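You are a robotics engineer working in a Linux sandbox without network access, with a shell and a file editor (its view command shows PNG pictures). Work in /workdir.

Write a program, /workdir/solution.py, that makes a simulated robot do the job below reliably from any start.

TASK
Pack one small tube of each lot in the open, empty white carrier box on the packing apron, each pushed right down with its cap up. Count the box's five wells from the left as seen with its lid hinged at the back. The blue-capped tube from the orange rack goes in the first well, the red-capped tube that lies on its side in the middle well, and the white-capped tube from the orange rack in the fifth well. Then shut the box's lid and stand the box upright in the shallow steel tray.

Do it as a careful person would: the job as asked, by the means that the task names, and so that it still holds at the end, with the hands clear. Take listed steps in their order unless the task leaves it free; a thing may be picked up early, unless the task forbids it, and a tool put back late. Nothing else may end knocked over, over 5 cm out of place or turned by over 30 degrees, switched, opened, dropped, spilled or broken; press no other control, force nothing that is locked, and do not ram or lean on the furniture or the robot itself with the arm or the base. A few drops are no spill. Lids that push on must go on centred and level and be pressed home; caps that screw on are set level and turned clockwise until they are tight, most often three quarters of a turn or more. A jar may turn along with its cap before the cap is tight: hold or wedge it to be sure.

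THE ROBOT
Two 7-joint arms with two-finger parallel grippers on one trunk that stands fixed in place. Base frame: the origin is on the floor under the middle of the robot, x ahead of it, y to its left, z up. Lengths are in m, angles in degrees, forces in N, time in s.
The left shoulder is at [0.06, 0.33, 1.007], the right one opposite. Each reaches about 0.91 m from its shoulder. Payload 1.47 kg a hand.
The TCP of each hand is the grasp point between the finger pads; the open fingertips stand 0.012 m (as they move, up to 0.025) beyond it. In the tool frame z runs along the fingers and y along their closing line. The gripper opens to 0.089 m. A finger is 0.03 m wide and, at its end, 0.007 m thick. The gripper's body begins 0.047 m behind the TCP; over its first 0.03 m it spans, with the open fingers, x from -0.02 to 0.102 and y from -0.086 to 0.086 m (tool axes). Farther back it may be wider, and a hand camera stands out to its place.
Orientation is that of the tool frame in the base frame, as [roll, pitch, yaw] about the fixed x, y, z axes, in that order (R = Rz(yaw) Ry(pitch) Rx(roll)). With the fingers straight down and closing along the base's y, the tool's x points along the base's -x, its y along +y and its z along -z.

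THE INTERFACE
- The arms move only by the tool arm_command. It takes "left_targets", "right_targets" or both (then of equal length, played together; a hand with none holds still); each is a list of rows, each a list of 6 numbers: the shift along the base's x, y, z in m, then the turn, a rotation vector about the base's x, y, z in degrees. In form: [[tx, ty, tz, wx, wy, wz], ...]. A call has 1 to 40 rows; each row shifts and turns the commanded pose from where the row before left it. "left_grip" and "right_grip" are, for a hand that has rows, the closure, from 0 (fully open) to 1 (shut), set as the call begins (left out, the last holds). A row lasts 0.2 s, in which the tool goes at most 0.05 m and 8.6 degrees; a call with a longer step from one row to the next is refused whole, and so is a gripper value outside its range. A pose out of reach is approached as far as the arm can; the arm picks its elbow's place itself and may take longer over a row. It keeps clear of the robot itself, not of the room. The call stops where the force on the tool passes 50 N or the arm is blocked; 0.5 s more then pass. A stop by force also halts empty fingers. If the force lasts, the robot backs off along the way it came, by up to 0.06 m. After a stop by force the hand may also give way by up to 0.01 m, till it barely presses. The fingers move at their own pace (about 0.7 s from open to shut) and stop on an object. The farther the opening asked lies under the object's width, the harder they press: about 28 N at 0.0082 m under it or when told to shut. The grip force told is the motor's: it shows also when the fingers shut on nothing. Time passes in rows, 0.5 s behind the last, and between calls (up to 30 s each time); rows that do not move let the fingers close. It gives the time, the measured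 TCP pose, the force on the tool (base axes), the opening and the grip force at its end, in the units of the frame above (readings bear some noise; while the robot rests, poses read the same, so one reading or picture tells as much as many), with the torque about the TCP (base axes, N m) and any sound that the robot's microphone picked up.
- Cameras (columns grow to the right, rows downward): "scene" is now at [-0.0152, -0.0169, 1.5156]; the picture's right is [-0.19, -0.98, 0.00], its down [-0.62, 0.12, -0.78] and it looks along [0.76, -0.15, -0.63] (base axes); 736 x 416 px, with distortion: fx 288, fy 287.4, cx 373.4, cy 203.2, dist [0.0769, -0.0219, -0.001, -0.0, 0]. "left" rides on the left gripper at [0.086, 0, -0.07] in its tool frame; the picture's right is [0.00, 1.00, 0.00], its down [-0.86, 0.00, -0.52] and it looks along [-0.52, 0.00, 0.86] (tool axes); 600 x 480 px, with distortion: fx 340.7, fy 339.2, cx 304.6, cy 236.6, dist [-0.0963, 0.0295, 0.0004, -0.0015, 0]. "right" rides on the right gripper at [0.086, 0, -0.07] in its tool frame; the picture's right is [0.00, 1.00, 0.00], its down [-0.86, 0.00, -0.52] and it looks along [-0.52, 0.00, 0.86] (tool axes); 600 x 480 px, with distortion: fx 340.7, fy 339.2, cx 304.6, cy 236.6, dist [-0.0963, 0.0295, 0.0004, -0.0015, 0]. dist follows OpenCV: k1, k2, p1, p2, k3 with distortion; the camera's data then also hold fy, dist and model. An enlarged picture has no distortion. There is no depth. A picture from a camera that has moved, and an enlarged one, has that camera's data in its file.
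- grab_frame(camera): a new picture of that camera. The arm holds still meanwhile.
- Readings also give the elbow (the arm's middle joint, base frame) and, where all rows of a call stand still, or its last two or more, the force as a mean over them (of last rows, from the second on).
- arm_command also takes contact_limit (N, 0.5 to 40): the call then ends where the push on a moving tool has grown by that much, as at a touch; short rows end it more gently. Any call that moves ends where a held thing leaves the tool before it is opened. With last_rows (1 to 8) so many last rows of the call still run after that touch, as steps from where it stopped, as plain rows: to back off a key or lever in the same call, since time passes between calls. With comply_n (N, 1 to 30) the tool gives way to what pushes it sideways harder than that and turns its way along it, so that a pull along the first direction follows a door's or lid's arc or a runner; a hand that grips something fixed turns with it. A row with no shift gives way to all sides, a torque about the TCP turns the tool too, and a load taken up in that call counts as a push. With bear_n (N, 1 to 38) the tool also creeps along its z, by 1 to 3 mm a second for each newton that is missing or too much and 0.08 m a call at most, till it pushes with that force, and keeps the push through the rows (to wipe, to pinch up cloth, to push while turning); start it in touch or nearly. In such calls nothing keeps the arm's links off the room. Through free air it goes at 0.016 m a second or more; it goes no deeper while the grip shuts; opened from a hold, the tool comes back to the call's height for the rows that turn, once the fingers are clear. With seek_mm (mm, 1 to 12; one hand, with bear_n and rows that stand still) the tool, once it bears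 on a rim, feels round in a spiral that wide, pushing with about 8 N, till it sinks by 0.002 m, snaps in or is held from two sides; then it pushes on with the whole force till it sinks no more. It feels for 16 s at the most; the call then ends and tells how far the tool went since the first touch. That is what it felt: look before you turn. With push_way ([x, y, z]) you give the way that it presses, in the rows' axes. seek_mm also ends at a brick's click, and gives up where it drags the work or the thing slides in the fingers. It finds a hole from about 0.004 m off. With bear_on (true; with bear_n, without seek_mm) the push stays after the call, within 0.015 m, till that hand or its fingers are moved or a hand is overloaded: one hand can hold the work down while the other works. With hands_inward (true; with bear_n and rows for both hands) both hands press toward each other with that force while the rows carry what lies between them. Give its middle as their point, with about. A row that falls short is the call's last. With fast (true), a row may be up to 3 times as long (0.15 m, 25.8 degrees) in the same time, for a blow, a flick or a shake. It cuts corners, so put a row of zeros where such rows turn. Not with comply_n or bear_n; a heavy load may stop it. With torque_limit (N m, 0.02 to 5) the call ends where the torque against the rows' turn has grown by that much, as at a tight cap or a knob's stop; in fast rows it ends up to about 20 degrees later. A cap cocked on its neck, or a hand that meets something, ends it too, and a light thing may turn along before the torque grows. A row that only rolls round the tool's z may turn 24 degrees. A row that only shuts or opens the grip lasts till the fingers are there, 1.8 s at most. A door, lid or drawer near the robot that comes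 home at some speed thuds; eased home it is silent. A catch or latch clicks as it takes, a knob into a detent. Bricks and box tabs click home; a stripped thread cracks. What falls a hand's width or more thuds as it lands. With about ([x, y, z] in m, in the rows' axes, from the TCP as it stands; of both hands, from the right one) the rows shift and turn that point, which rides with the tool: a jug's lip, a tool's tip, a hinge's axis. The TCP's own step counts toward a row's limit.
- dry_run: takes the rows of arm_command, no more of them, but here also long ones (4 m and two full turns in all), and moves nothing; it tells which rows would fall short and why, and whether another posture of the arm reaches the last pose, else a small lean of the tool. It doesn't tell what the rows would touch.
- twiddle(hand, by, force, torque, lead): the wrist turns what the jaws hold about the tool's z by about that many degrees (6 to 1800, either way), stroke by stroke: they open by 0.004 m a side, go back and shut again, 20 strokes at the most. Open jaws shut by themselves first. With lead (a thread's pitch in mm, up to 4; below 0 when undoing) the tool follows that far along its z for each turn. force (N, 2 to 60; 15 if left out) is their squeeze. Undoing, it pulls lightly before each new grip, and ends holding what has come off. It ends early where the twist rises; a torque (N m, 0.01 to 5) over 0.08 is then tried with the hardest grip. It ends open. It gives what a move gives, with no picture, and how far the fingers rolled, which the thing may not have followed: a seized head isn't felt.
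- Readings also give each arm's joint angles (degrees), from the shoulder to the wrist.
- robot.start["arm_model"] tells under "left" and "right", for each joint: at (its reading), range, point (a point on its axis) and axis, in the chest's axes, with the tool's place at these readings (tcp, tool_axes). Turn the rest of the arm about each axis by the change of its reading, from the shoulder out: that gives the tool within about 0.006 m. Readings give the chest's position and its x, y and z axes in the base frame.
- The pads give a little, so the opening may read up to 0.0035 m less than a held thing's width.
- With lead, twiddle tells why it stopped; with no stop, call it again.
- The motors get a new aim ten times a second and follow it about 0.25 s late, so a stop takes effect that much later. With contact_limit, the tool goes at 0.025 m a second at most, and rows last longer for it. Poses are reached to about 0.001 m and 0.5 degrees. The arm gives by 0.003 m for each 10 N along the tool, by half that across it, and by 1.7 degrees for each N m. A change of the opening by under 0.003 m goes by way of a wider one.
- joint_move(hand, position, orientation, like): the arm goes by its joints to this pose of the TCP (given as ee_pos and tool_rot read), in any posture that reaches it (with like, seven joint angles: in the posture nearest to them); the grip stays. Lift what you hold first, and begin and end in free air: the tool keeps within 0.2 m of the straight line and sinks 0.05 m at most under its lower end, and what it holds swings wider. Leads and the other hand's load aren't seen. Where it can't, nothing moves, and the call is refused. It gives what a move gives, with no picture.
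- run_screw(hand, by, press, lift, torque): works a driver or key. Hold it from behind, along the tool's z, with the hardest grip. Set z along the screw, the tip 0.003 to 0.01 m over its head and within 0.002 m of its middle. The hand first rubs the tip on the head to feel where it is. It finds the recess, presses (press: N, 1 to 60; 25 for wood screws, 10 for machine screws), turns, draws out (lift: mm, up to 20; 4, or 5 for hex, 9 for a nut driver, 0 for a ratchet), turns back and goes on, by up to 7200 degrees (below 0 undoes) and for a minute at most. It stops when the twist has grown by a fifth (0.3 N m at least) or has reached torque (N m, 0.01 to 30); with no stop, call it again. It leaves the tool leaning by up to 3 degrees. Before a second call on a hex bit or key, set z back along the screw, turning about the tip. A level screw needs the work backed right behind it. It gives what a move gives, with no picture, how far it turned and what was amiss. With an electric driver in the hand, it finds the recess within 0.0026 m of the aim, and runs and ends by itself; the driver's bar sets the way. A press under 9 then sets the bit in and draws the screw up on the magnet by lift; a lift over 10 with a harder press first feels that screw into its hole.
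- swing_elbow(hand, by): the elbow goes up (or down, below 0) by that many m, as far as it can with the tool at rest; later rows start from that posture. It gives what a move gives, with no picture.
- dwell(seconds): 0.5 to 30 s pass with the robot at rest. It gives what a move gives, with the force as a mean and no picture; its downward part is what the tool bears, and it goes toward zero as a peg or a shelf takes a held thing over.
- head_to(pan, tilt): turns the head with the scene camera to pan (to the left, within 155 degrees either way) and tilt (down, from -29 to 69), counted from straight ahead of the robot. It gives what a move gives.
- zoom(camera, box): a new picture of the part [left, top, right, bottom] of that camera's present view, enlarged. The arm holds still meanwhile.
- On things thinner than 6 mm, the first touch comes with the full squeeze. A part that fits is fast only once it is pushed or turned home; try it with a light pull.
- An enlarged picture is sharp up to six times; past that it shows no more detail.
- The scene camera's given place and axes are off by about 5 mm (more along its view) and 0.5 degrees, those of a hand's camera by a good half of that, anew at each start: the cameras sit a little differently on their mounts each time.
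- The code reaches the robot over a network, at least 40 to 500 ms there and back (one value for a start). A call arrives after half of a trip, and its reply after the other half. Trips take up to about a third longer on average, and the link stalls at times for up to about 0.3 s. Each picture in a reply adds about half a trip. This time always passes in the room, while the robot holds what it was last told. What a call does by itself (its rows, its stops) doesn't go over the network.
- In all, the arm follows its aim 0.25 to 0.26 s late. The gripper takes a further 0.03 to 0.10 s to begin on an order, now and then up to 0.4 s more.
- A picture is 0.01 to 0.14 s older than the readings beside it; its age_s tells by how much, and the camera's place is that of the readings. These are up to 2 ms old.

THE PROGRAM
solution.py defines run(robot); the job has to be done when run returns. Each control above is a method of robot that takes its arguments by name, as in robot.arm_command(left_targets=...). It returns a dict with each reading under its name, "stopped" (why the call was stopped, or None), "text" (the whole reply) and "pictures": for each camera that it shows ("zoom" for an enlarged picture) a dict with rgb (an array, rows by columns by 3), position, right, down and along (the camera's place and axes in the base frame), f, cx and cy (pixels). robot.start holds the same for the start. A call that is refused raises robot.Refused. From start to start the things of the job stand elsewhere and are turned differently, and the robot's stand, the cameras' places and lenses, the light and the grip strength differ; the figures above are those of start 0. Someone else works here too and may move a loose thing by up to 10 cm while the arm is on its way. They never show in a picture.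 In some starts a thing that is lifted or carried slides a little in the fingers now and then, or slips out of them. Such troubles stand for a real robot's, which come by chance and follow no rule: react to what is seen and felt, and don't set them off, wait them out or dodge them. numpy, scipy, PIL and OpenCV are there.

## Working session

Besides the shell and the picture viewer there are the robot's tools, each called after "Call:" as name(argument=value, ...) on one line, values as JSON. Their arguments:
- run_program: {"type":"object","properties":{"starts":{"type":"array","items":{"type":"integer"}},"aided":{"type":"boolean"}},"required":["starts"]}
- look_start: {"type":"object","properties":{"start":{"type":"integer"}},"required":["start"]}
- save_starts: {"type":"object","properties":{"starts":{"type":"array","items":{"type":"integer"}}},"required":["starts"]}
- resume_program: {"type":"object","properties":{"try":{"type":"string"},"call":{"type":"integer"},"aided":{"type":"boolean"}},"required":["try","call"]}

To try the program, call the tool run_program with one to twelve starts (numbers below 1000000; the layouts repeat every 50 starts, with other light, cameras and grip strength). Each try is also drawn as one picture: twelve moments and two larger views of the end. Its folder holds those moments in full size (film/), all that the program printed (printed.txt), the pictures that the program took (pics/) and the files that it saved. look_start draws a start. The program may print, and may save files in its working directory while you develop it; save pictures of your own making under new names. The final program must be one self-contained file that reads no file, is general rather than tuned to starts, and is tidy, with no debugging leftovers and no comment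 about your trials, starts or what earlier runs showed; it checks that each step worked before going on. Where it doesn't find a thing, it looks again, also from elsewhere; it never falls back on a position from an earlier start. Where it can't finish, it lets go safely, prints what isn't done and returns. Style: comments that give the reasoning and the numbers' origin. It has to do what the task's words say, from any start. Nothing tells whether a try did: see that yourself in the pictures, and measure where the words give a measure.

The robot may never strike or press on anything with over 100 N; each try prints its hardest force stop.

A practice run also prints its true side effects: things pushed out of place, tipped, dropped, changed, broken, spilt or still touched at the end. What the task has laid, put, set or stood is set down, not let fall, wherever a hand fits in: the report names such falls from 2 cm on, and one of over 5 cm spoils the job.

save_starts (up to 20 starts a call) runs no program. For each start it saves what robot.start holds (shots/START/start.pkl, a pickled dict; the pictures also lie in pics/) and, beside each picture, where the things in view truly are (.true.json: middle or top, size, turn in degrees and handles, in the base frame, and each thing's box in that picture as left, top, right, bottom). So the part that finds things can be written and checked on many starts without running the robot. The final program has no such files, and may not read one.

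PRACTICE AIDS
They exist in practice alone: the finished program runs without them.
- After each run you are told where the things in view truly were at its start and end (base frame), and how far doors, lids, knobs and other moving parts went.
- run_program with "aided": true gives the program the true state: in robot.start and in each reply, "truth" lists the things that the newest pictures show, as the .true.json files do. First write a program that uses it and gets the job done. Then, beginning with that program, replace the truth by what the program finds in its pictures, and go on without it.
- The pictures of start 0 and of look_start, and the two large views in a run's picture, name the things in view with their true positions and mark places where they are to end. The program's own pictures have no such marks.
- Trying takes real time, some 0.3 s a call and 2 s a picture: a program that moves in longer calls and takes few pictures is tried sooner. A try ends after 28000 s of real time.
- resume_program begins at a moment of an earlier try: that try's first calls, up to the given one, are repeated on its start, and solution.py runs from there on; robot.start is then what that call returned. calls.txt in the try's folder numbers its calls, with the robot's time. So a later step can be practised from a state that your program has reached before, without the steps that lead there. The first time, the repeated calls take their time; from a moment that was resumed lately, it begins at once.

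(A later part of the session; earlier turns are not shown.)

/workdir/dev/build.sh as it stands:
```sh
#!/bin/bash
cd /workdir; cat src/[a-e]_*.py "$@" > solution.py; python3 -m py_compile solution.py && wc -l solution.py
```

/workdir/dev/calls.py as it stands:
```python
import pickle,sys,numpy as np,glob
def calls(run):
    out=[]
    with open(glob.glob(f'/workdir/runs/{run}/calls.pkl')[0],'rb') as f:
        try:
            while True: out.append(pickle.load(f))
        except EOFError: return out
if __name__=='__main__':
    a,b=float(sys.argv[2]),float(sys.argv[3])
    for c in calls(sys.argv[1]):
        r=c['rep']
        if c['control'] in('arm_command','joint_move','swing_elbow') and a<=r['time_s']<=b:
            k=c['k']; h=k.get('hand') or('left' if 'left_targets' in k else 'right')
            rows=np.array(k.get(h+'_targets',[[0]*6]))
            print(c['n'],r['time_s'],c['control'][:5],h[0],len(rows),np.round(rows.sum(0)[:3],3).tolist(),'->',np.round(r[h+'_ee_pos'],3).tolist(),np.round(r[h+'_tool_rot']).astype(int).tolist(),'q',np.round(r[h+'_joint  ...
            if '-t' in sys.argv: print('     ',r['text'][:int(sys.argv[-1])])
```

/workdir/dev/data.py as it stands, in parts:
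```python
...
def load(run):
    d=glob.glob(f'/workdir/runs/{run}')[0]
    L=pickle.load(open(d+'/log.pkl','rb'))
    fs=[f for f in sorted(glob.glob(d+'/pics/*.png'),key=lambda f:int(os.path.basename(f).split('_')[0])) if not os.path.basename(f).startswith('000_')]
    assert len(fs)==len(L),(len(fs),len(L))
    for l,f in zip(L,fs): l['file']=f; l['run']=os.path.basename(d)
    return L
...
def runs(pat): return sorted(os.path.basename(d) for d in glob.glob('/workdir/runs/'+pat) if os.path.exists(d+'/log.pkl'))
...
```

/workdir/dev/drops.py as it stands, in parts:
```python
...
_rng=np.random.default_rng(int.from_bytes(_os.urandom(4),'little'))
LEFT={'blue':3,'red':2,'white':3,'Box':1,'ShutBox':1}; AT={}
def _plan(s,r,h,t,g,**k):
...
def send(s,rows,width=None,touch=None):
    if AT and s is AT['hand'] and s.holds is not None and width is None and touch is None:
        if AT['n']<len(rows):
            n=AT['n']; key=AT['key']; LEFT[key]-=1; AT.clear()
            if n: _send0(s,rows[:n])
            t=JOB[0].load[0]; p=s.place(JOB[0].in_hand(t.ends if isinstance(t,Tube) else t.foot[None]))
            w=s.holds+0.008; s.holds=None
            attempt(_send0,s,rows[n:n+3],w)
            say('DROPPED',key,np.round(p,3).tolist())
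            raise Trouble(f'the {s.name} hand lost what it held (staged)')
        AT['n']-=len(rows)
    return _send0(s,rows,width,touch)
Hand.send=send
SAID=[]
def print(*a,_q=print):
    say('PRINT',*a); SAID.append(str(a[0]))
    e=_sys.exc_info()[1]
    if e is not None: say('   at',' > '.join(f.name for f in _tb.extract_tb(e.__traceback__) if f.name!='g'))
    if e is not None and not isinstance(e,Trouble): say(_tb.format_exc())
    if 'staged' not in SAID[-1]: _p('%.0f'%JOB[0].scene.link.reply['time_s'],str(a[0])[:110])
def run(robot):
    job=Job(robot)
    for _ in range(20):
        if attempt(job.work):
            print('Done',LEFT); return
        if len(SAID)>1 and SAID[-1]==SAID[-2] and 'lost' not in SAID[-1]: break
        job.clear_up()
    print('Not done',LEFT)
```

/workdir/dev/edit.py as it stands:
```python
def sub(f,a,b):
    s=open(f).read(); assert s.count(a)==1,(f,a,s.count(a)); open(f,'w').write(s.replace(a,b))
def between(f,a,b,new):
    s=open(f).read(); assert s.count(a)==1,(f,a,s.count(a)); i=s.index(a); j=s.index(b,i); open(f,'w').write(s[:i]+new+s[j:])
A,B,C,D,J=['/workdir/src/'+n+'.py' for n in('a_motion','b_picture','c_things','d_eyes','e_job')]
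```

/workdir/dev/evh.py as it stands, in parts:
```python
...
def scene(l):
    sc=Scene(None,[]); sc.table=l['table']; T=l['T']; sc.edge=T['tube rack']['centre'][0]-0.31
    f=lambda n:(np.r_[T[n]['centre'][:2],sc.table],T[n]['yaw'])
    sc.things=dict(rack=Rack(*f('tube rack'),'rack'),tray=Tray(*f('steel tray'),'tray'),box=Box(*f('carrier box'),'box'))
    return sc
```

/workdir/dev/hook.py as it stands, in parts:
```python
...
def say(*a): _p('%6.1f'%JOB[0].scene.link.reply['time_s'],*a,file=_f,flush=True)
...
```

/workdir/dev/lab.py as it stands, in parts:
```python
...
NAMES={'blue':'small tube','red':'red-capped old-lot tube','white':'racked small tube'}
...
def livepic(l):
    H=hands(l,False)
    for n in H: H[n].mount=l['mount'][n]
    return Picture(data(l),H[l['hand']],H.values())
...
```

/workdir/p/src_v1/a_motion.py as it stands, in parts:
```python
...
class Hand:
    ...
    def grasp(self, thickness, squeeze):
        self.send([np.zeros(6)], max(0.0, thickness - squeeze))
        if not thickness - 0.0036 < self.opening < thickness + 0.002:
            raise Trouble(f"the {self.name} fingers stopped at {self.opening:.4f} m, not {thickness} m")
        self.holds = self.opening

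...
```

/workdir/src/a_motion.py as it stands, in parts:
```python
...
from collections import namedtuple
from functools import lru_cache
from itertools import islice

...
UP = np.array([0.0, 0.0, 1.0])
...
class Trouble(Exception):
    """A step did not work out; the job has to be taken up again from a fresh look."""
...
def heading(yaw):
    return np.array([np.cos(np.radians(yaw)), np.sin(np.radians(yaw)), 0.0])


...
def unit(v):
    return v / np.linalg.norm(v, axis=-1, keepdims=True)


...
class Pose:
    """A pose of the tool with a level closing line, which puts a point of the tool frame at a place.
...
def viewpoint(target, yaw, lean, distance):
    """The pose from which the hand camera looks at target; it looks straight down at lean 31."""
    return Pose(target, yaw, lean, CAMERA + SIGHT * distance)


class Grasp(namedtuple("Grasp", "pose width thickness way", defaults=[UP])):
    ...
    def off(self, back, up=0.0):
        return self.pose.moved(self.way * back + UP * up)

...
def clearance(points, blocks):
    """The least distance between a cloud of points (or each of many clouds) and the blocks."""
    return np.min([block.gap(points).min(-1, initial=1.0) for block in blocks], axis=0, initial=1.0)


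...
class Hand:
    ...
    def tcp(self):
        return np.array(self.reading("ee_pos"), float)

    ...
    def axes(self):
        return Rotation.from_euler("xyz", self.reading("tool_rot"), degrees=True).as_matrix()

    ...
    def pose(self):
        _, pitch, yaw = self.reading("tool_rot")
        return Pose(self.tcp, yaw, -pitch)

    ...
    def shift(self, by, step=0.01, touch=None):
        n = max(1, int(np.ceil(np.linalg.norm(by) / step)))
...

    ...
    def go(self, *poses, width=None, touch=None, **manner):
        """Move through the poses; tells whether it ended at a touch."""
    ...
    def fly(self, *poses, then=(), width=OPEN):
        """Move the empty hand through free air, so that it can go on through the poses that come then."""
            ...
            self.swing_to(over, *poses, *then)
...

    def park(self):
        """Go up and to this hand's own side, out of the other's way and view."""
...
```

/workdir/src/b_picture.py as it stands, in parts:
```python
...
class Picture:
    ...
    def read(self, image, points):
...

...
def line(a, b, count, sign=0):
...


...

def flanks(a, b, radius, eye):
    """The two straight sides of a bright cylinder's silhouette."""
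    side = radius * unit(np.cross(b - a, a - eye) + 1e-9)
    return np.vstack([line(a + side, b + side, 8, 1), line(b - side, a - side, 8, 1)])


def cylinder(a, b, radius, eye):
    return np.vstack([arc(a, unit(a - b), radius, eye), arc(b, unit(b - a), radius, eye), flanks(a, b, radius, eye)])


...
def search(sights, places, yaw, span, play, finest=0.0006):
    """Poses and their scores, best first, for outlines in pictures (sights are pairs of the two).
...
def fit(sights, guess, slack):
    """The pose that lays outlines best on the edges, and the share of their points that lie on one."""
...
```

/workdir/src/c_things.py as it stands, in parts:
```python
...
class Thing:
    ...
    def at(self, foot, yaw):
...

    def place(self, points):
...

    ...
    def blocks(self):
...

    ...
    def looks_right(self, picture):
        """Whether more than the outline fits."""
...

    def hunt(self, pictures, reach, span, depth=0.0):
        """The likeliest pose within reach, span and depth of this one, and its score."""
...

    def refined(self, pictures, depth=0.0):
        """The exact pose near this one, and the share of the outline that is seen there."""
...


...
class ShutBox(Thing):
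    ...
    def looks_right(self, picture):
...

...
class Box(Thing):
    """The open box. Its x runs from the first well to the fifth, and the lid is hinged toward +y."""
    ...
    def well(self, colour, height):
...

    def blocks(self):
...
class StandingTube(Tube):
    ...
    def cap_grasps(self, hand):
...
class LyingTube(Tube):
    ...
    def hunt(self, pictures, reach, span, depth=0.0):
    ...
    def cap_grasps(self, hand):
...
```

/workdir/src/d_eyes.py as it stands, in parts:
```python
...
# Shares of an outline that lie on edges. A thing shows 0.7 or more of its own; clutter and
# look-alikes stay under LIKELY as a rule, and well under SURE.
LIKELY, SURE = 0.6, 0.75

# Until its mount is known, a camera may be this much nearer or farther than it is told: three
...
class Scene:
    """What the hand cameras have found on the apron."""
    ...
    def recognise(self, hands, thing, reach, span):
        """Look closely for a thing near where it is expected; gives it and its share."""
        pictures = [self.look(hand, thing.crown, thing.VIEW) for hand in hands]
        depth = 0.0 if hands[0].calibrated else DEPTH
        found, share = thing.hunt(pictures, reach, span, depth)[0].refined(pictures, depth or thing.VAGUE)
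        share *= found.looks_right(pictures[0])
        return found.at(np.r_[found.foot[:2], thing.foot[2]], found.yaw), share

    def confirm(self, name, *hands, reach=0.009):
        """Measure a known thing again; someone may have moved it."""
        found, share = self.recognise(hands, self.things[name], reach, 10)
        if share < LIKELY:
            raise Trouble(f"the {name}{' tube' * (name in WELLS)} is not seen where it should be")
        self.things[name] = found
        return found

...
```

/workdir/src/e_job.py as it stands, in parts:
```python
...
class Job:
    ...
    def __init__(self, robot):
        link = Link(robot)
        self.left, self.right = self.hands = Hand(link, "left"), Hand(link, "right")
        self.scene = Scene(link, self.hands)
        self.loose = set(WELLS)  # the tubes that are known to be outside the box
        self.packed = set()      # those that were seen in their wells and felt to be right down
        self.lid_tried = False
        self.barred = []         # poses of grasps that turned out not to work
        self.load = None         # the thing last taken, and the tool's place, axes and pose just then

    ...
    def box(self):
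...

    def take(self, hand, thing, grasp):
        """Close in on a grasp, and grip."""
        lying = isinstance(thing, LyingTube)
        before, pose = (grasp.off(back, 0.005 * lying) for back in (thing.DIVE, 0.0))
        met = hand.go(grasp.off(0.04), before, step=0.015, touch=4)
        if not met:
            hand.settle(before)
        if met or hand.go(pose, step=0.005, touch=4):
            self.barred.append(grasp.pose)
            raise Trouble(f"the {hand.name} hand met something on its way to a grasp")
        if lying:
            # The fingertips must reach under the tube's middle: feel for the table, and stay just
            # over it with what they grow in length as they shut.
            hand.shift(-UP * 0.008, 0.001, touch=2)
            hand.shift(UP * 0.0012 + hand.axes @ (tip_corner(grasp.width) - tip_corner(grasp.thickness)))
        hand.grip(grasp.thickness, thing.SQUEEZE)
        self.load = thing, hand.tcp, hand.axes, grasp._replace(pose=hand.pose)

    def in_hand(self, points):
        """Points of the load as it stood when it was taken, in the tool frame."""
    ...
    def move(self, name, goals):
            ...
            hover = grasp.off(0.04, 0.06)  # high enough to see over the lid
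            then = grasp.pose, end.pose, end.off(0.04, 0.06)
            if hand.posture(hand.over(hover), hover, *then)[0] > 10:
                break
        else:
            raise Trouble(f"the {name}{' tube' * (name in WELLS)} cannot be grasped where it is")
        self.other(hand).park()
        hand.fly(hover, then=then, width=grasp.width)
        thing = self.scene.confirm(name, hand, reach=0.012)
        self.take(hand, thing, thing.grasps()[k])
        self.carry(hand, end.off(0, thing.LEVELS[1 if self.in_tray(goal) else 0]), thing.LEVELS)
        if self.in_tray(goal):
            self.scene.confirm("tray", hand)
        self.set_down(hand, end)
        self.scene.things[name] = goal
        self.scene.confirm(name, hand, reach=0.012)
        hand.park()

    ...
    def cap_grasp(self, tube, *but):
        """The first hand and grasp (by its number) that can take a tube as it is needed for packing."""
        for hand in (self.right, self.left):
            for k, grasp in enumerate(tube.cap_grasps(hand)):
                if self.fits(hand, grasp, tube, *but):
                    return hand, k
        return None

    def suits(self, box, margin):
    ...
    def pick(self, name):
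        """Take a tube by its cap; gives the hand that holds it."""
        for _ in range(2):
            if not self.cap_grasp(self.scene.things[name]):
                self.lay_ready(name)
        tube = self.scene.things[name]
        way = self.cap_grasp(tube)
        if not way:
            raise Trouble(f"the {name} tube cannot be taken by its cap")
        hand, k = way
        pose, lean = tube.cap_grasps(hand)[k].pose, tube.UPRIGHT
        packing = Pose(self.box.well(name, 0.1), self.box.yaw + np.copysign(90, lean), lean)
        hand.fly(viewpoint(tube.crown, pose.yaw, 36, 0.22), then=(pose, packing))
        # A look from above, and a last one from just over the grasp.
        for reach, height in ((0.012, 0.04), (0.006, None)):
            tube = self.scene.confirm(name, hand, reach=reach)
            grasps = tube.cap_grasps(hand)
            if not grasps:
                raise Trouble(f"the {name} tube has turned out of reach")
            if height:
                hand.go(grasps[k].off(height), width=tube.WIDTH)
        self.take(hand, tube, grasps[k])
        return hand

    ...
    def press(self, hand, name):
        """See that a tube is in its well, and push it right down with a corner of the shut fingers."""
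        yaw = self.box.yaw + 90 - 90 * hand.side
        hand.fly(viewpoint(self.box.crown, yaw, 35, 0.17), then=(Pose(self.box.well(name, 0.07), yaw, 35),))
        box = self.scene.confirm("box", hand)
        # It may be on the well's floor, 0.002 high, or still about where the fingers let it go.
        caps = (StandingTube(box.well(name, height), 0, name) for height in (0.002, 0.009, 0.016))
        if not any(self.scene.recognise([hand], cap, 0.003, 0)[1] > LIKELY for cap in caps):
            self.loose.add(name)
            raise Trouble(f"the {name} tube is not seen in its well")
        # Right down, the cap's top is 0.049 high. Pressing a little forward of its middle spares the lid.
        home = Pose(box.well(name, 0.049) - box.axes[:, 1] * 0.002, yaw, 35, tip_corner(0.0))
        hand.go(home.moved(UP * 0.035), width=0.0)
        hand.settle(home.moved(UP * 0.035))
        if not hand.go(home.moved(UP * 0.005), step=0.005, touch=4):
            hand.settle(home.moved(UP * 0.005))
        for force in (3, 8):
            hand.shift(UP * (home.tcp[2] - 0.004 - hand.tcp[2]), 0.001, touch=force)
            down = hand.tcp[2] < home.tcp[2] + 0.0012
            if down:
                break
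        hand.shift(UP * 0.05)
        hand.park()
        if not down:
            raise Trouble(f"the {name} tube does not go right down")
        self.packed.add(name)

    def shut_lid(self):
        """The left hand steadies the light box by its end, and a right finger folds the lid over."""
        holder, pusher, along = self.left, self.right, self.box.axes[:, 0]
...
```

```bash
cd /workdir; cat > /tmp/e.py <<'E'
exec(open('/workdir/dev/edit.py').read())
between(B,'def flanks(','def cylinder(','''def flanks(a, b, radius, eye):
    """The two straight sides of a bright cylinder's silhouette; seen end on, they shrink to nothing."""
    across = np.cross(unit(b - a), unit(a - eye))
    side, count = radius * unit(across + 1e-9), int(9 * np.linalg.norm(across))
    return np.vstack([line(a + side, b + side, count, 1), line(b - side, a - side, count, 1)])


''')
sub(D,'''# look-alikes stay under LIKELY as a rule, and well under SURE.
LIKELY, SURE = 0.6, 0.75
''','''# look-alikes stay under LIKELY as a rule, and well under SURE. Glare or a hand can wipe out half
# of an outline, but so much of it just where the thing was last seen shows that it is STILL there.
STILL, LIKELY, SURE = 0.45, 0.6, 0.75
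''')
sub(D,'''        found, share = thing.hunt(pictures, reach, span, depth)[0].refined(pictures, depth or thing.VAGUE)
        share *= found.looks_right(pictures[0])
''','''        # A shadow or a bent lid can lead the search astray, so the expected pose is tried as well.
        fits = [guess.refined(pictures, depth or thing.VAGUE) for guess in (thing.hunt(pictures, reach, span, depth)[0], thing)]
        found, share = max(((one, share * one.looks_right(pictures[0])) for one, share in fits), key=lambda fit: fit[1])
''')
sub(D,"        if share < LIKELY:\n            raise Trouble(f\"the {name}","        if share < STILL:\n            raise Trouble(f\"the {name}")
E
python3 /tmp/e.py; cat > dev/evc.py <<'E'
"""Replays the logged confirm / press looks with the present code, with true and displaced priors."""
exec(open('/workdir/dev/lab.py').read())
exec(compile(open('/workdir/src/d_eyes.py').read(),'d','exec'))
import re,collections
rng=np.random.default_rng(0); R=collections.defaultdict(list)
TN=dict(NAMES,box='carrier box',tray='steel tray')
for r in [x for pat in sys.argv[1].split(',') for x in runs(pat)]:
    L=load(r); seen=set()
    for ln in open(f'/workdir/runs/{r}/say.txt'):
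        m=re.search(r'#(\d+) (\S*(?:confirm|press))/recognise (\w+) (\w+) .*share (\d\.\d+) looks (\w+) n(\d)',ln)
        if not m or int(m[1]) in seen: continue
        k,n,name=int(m[1]),int(m[7]),m[4]; l=L[k]; seen.add(k); tag=m[2].split('/')[-2 if 'confirm' in m[2] else -1]
        old=float(m[5])*(m[6]=='True')
        if len(sys.argv)>2 and not re.search(sys.argv[2],f'{tag} {m[3]} {name}'): continue
        if old>0.9 and rng.random()<0.7: continue
        if 'confirm' in m[2]: _,f,y=l['things'][name]; t=globals()[m[3]](f,y,name); reach,span=0.009,10
        else:
            if L[k-1]['tag']==l['tag']: continue
            _,f,y=l['things']['box']; t=StandingTube(Box(f,y,'box').well(name,0.002),0,name); reach,span=0.003,0
        P=[livepic(x) for x in L[k-n+1:k+1]]; s=Scene(None,[]); hs=[p.hand for p in P]
        for h in hs: h.calibrated=True
        def rec(t):
            it=iter(P); s.look=lambda *a:next(it); return s.recognise(hs,t,reach,span)
        f,sh=rec(t); T=l['T'].get(TN[name]); err=1000*np.linalg.norm(f.foot[:2]-T['centre'][:2]) if T and T['centre'][2]>0.8 else 0
        d=heading(rng.uniform(0,360))*rng.uniform(0.02,0.06) if 'confirm' in m[2] else Box(*l['things']['box'][1:],'box').axes[:,0]*0.015*(1 if name!='white' else -1)
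        neg=rec(t.at(t.foot+d,t.yaw+rng.choice([0,20])))[1]
        R[f'{tag} {m[3]} {name}'].append((sh,err,neg,f'{r[:3]}/{r[9:]}#{k}'))
for key,v in sorted(R.items()):
    v.sort(); print(f'{key:26s} n={len(v):3d} low',' '.join(f'{x[0]:.2f}({x[3]},{x[1]:.0f})' for x in v[:3]),'| maxerr %.1f'%max(x[1] for x in v if x[0]>0.45),'| neg',np.sort([x[2] for x in v])[-3:],flush=True)
E
(timeout 570 python3 dev/evc.py '029_start6[4-6]' > /tmp/c1.txt 2>&1 &); timeout 570 python3 dev/evc.py '029_start6[89],029_start100,026_start6*' > /tmp/c2.txt 2>&1; sleep 8; cat /tmp/c1.txt; echo; cat /tmp/c2.txt
```

```text
insert Box box             n=  7 low 0.69(029/66#111,0) 0.69(029/64#152,0) 0.84(029/64#202,1) | maxerr 0.8 | neg [0.23 0.24 0.27]
move Box box               n= 26 low 0.80(029/65#128,0) 0.80(029/65#79,0) 0.80(029/64#34,0) | maxerr 0.8 | neg [0.42 0.43 0.47]
move LyingTube blue        n=  7 low 0.77(029/65#82,1) 0.86(029/65#81,0) 0.90(029/65#130,0) | maxerr 0.9 | neg [0.   0.   0.37]
move LyingTube red         n=  6 low 0.80(029/64#133,0) 0.81(029/64#132,0) 0.84(029/65#145,1) | maxerr 0.9 | neg [0. 0. 0.]
move LyingTube white       n=  3 low 0.89(029/65#267,0) 0.90(029/65#247,0) 0.91(029/65#268,0) | maxerr 0.4 | neg [0.   0.1  0.39]
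move ShutBox box           n=  7 low 0.59(029/65#294,0) 0.61(029/65#287,0) 0.73(029/66#253,1) | maxerr 0.7 | neg [0.18 0.38 0.52]
move Tray tray             n=  2 low 0.80(029/66#254,1) 0.80(029/64#225,1) | maxerr 1.3 | neg [0.08 0.1 ]
pick LyingTube blue        n=  7 low 0.88(029/65#108,0) 0.90(029/65#84,0) 0.91(029/65#132,0) | maxerr 0.6 | neg [0. 0. 0.]
pick LyingTube red         n=  7 low 0.89(029/65#147,1) 0.90(029/66#134,1) 0.90(029/65#148,1) | maxerr 0.9 | neg [0. 0. 0.]
pick LyingTube white       n=  9 low 0.82(029/66#181,1) 0.87(029/66#182,1) 0.88(029/65#250,0) | maxerr 1.0 | neg [0.   0.05 0.34]
pick StandingTube blue     n=  5 low 0.93(029/66#33,1) 0.93(029/64#41,0) 0.97(029/65#61,0) | maxerr 1.1 | neg [0. 0. 0.]
pick StandingTube red      n=  1 low 0.97(029/66#154,1) | maxerr 0.6 | neg [0.]
pick StandingTube white    n=  7 low 0.79(029/64#199,0) 0.86(029/64#157,0) 0.86(029/64#178,1) | maxerr 0.7 | neg [0.09 0.11 0.14]
press Box box              n=  2 low 1.00(029/65#205,0) 1.00(029/65#275,0) | maxerr 0.5 | neg [0.   0.42]
press StandingTube blue    n=  2 low 0.83(029/66#115,0) 0.97(029/65#142,0) | maxerr 0.4 | neg [0. 0.]
press StandingTube red     n=  3 low 0.00(029/65#180,15) 1.00(029/65#206,1) 1.00(029/66#160,1) | maxerr 1.1 | neg [0. 0. 0.]
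press StandingTube white   n=  3 low 0.50(029/64#214,60) 0.64(029/66#224,0) 0.93(029/65#276,1) | maxerr 59.6 | neg [0.41 0.43 0.52]
shut_lid Box box           n=  1 low 1.00(029/64#215,0) | maxerr 0.4 | neg [0.05]
stand_in_tray ShutBox box  n=  1 low 0.98(029/64#228,0) | maxerr 0.5 | neg [0.]
stand_in_tray Tray tray    n=  3 low 0.98(029/65#293,1) 0.98(029/64#227,2) 1.00(029/66#226,1) | maxerr 1.5 | neg [0.09 0.13 0.32]

insert Box box             n= 13 low 0.64(029/100#201,0) 0.65(029/100#205,0) 0.69(026/63#38,0) | maxerr 0.7 | neg [0.38 0.4  0.44]
move Box box               n= 36 low 0.80(026/63#18,0) 0.80(026/67#17,0) 0.80(026/63#19,1) | maxerr 1.1 | neg [0.45 0.5  0.6 ]
move LyingTube blue        n= 13 low 0.77(029/68#61,1) 0.79(029/68#123,0) 0.79(029/69#93,1) | maxerr 1.3 | neg [0.   0.   0.27]
move LyingTube red         n= 10 low 0.74(029/68#134,1) 0.78(026/67#31,0) 0.80(029/100#196,0) | maxerr 1.1 | neg [0. 0. 0.]
move ShutBox box           n=  3 low 0.80(026/67#53,1) 1.00(029/100#249,0) 1.00(026/60#51,1) | maxerr 0.9 | neg [0. 0. 0.]
move Tray tray             n=  5 low 0.79(029/100#248,1) 0.87(026/67#52,0) 0.88(026/63#54,0) | maxerr 1.5 | neg [0.28 0.38 0.56]
pick LyingTube blue        n=  9 low 0.86(029/68#104,0) 0.86(029/68#103,1) 0.87(029/68#124,1) | maxerr 0.9 | neg [0.   0.06 0.08]
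pick LyingTube red         n= 20 low 0.76(029/100#142,1) 0.80(026/63#36,0) 0.82(029/100#141,1) | maxerr 0.7 | neg [0. 0. 0.]
pick StandingTube blue     n= 11 low 0.86(026/63#27,1) 0.93(026/62#26,0) 0.93(029/69#34,0) | maxerr 0.8 | neg [0. 0. 0.]
pick StandingTube white    n= 11 low 0.76(029/69#220,1) 0.79(029/69#240,1) 0.82(029/100#231,0) | maxerr 1.0 | neg [0.07 0.09 0.16]
press Box box              n=  8 low 1.00(029/100#137,0) 1.00(029/100#208,0) 1.00(026/63#41,0) | maxerr 0.8 | neg [0.55 0.57 0.62]
press StandingTube blue    n=  1 low 0.94(029/68#131,1) | maxerr 0.7 | neg [0.]
press StandingTube red     n=  3 low 0.71(026/60#40,0) 0.89(029/69#184,0) 1.00(029/100#209,1) | maxerr 0.6 | neg [0. 0. 0.]
Traceback (most recent call last):
  File "/workdir/dev/evc.py", line 29, in <module>
    v.sort(); print(f'{key:26s} n={len(v):3d} low',' '.join(f'{x[0]:.2f}({x[3]},{x[1]:.0f})' for x in v[:3]),'| maxerr %.1f'%max(x[1] for x in v if x[0]>0.45),'| neg',np.sort([x[2] for x in v])[-3:],flush=True)
                                                                                                                             ~~~^^^^^^^^^^^^^^^^^^^^^^^^^^^^^^
ValueError: max() iterable argument is empty
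```

```bash
cd /workdir; cat > /tmp/e.py <<'E'
exec(open('/workdir/dev/edit.py').read())
sub(D,'''        found, share = self.recognise(hands, self.things[name], reach, 10)
        if share < STILL:
''','''        found, share = self.recognise(hands, self.things[name], reach, 10)
        if share < (STILL if np.linalg.norm(found.foot - self.things[name].foot) < 0.003 else LIKELY):
''')
sub(J,"        self.barred = []         # poses of grasps that turned out not to work\n",
      "        self.barred = []         # poses of grasps that went wrong, so that others are tried\n")
sub(J,'''            self.barred.append(grasp.pose)
            raise Trouble(f"the {hand.name} hand met''','''            raise Trouble(f"the {hand.name} hand met''')
sub(J,'''    def take(self, hand, thing, grasp):
''','''    @contextmanager
    def trying(self, grasp):
        """What goes wrong in here, from looking to gripping, would go wrong again from the same pose."""
        try:
            yield
        except Trouble:
            self.barred.append(grasp.pose)
            raise

    def take(self, hand, thing, grasp):
''')
sub(J,'''        thing = self.scene.confirm(name, hand, reach=0.012)
        self.take(hand, thing, thing.grasps()[k])
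''','''        with self.trying(grasp):
            thing = self.scene.confirm(name, hand, reach=0.012)
            self.take(hand, thing, thing.grasps()[k])
''')
between(J,"        pose, lean = tube.cap_grasps(hand)[k].pose, tube.UPRIGHT\n","        return hand\n\n    def sight_bottom",'''        grasp, lean = tube.cap_grasps(hand)[k], tube.UPRIGHT
        packing = Pose(self.box.well(name, 0.1), self.box.yaw + np.copysign(90, lean), lean)
        hand.fly(viewpoint(tube.crown, grasp.pose.yaw, 36, 0.22), then=(grasp.pose, packing))
        with self.trying(grasp):
            # A look from above, and a last one from just over the grasp.
            for reach, height in ((0.012, 0.04), (0.006, None)):
                tube = self.scene.confirm(name, hand, reach=reach)
                grasps = tube.cap_grasps(hand)
                if not grasps:
                    raise Trouble(f"the {name} tube has turned out of reach")
                if height:
                    hand.go(grasps[k].off(height), width=tube.WIDTH)
            self.take(hand, tube, grasps[k])
''')
sub(A,"from functools import lru_cache\n","from contextlib import contextmanager\nfrom functools import lru_cache\n")
sub(J,"cap, 0.003, 0)[1] > LIKELY for cap","cap, 0.003, 0)[1] > STILL for cap")
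between(J,"        for force in (3, 8):\n","        self.packed.add(name)\n",'''        for force in (3, 8):
            hand.shift(UP * (home.tcp[2] - 0.004 - hand.tcp[2]), 0.001, touch=force)
            proud = hand.tcp[2] - home.tcp[2]
            if proud < 0.0012:  # as near as the arm can tell
                break
        hand.shift(UP * 0.05)
        hand.park()
        if proud < -0.002:
            self.loose.add(name)
            raise Trouble(f"the {name} tube is not felt in its well")
        if proud >= 0.0012:
            raise Trouble(f"the {name} tube does not go right down")
''')
E
python3 /tmp/e.py; python3 dev/calls.py 029_start64 1494 1510 | cut -c1-120;  python3 dev/calls.py 029_start66 1244 1258 | cut -c1-120; grep "table 0" runs/029_start64/say.txt | tail -1 | cut -c1-50
```

```text
794 1496.6 arm_c l 3 [-0.002, -0.073, 0.0] -> [0.635, -0.101, 0.933] [-180, -35, -90] q [21, 40, 12, 75, 30, 51, -77] el
795 1497.6 arm_c l 1 [0.001, 0.002, -0.0] -> [0.636, -0.099, 0.933] [-180, -35, -90] q [21, 40, 12, 75, 30, 51, -77] el 
796 1498.5 arm_c l 1 [0.0, 0.001, -0.001] -> [0.636, -0.098, 0.934] [-180, -35, -90] q [21, 40, 12, 75, 30, 51, -77] el 
797 1499.5 arm_c l 1 [-0.0, -0.0, -0.001] -> [0.636, -0.098, 0.933] [-180, -35, -90] q [21, 40, 12, 75, 30, 51, -77] el 
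798 1501.6 arm_c l 7 [-0.0, -0.0, -0.031] -> [0.636, -0.097, 0.902] [-180, -35, -90] q [21, 42, 12, 77, 30, 48, -80] el 
799 1502.6 arm_c l 1 [-0.0, -0.0, 0.0] -> [0.636, -0.097, 0.902] [-180, -35, -90] q [21, 42, 12, 77, 30, 48, -80] el [0.
800 1503.5 arm_c l 1 [-0.0, -0.001, 0.0] -> [0.637, -0.099, 0.902] [-180, -35, -90] q [21, 42, 12, 77, 30, 48, -79] el [
801 1504.4 arm_c l 1 [-0.001, 0.0, 0.0] -> [0.636, -0.098, 0.902] [-180, -35, -90] q [21, 42, 12, 77, 30, 48, -79] el [0
802 1507.0 arm_c l 9 [0.0, 0.0, -0.009] -> [0.636, -0.099, 0.894] [-180, -35, -90] q [21, 43, 13, 77, 30, 47, -80] el [0
803 1508.7 arm_c l 5 [0.0, 0.0, 0.05] -> [0.636, -0.098, 0.942] [-180, -35, -90] q [21, 40, 12, 74, 29, 52, -76] el [0.2
804 1509.8 arm_c l 2 [0.0, 0.0, 0.048] -> [0.638, -0.098, 0.991] [-180, -35, -90] q [21, 38, 12, 69, 27, 58, -73] el [0.
742 1246.3 arm_c r 1 [-0.002, 0.01, -0.001] -> [0.58, -0.221, 0.933] [-180, -35, 90] q [28, 17, -33, 109, 48, 69, -116] 
743 1247.1 arm_c r 1 [-0.001, 0.0, -0.0] -> [0.581, -0.22, 0.933] [-180, -35, 90] q [28, 17, -33, 109, 48, 69, -116] el 
744 1248.0 arm_c r 1 [-0.001, 0.0, -0.0] -> [0.579, -0.22, 0.933] [-180, -35, 90] q [28, 17, -33, 109, 48, 69, -116] el 
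745 1250.0 arm_c r 7 [0.0, 0.0, -0.03] -> [0.579, -0.221, 0.902] [180, -35, 90] q [27, 19, -31, 111, 51, 66, -120] el [0
746 1252.7 arm_c r 10 [0.0, 0.0, -0.009] -> [0.579, -0.221, 0.898] [180, -35, 90] q [27, 19, -31, 111, 51, 66, -121] el 
747 1254.4 arm_c r 5 [0.0, 0.0, 0.05] -> [0.579, -0.221, 0.947] [180, -35, 90] q [27, 15, -32, 109, 47, 69, -115] el [0.
748 1255.4 arm_c r 2 [0.0, 0.0, 0.043] -> [0.578, -0.223, 0.99] [180, -35, 90] q [27, 12, -32, 106, 44, 73, -111] el [0.
749 1257.8 joint r 1 [0, 0, 0] -> [0.5, -0.46, 1.05] [180, -35, 0] q [-20, -26, 1, 142, 21, 33, -34] el [-0.01, -0.3, 1.
1460.3 studied right table 0.8198 [-2.36 -0.48  1.
```

```bash
cd /workdir; python3 - <<'E'
s=open('/workdir/dev/drops.py').read()
s=s.replace('''        if AT['n']<len(rows):
''','''        t=JOB[0].load[0]
        if isinstance(t,Tube):
            b=s.place(JOB[0].in_hand(t.ends))[1]+np.cumsum(np.array(rows)[:,:3],0); b[:,2]=JOB[0].scene.table+0.005
            gap=clearance(b[:,None],[x for k in('rack','box','tray') for x in JOB[0].scene.things[k].blocks()])
            hit=_rng.random(len(rows))<np.where(gap<0.001,0.05,np.where(gap<0.045,0.13,0.008))
            AT['n']=int(hit.argmax()) if hit.any() else 999
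        if AT['n']<len(rows):
''').replace("LEFT={'blue':3,'red':2,'white':3,'Box':1,'ShutBox':1}","LEFT={'blue':3,'red':2,'white':3,'Box':0,'ShutBox':1}")
s=s.replace("if len(SAID)>1 and SAID[-1]==SAID[-2] and","if len(SAID)>2 and SAID[-1]==SAID[-2]==SAID[-3] or len(SAID)>1 and 'not found' in SAID[-1] and SAID[-1]==SAID[-2]: break\n        if 0 and")
s=s.replace("SAID.append(str(a[0]))","SAID.append(str(a[0])+(str(len(SAID)) if 'lost' in str(a[0]) else ''))")
open('/workdir/dev/drops.py','w').write(s)
E
tail -12 dev/drops.py; dev/build.sh dev/hook.py dev/drops.py; timeout 300 python3 dev/mock.py 0 4
```

```text
    if e is not None: say('   at',' > '.join(f.name for f in _tb.extract_tb(e.__traceback__) if f.name!='g'))
    if e is not None and not isinstance(e,Trouble): say(_tb.format_exc())
    if 'staged' not in SAID[-1]: _p('%.0f'%JOB[0].scene.link.reply['time_s'],str(a[0])[:110])
def run(robot):
    job=Job(robot)
    for _ in range(20):
        if attempt(job.work):
            print('Done',LEFT); return
        if len(SAID)>2 and SAID[-1]==SAID[-2]==SAID[-3] or len(SAID)>1 and 'not found' in SAID[-1] and SAID[-1]==SAID[-2]: break
        if 0 and 'lost' not in SAID[-1]: break
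        job.clear_up()
    print('Not done',LEFT)
1783 solution.py
0 FAIL e=0.51 bL bL bR | 0.17,-0.04 near 0.12 re   ['Trouble: the blue tube is not felt in its well', "Trouble: 'blue'"] cpu 8
1 FAIL e=0.46 bL bL bR | 0.16,-0.16 near 0.12 re   ['Trouble: the blue tube is not felt in its well', "Trouble: 'blue'"] cpu 7
2 FAIL e=0.51 bL bL bR | 0.15,-0.10 near 0.10 re   ['Trouble: the blue tube is not felt in its well', "Trouble: 'blue'"] cpu 7
3 FAIL e=0.51 bL bL bR | 0.17,-0.04 near 0.12 re moveL  ['Trouble: the blue tube is not felt in its well', "Trouble: 'blue'"] cpu 7
0 ok, 4 failed
```

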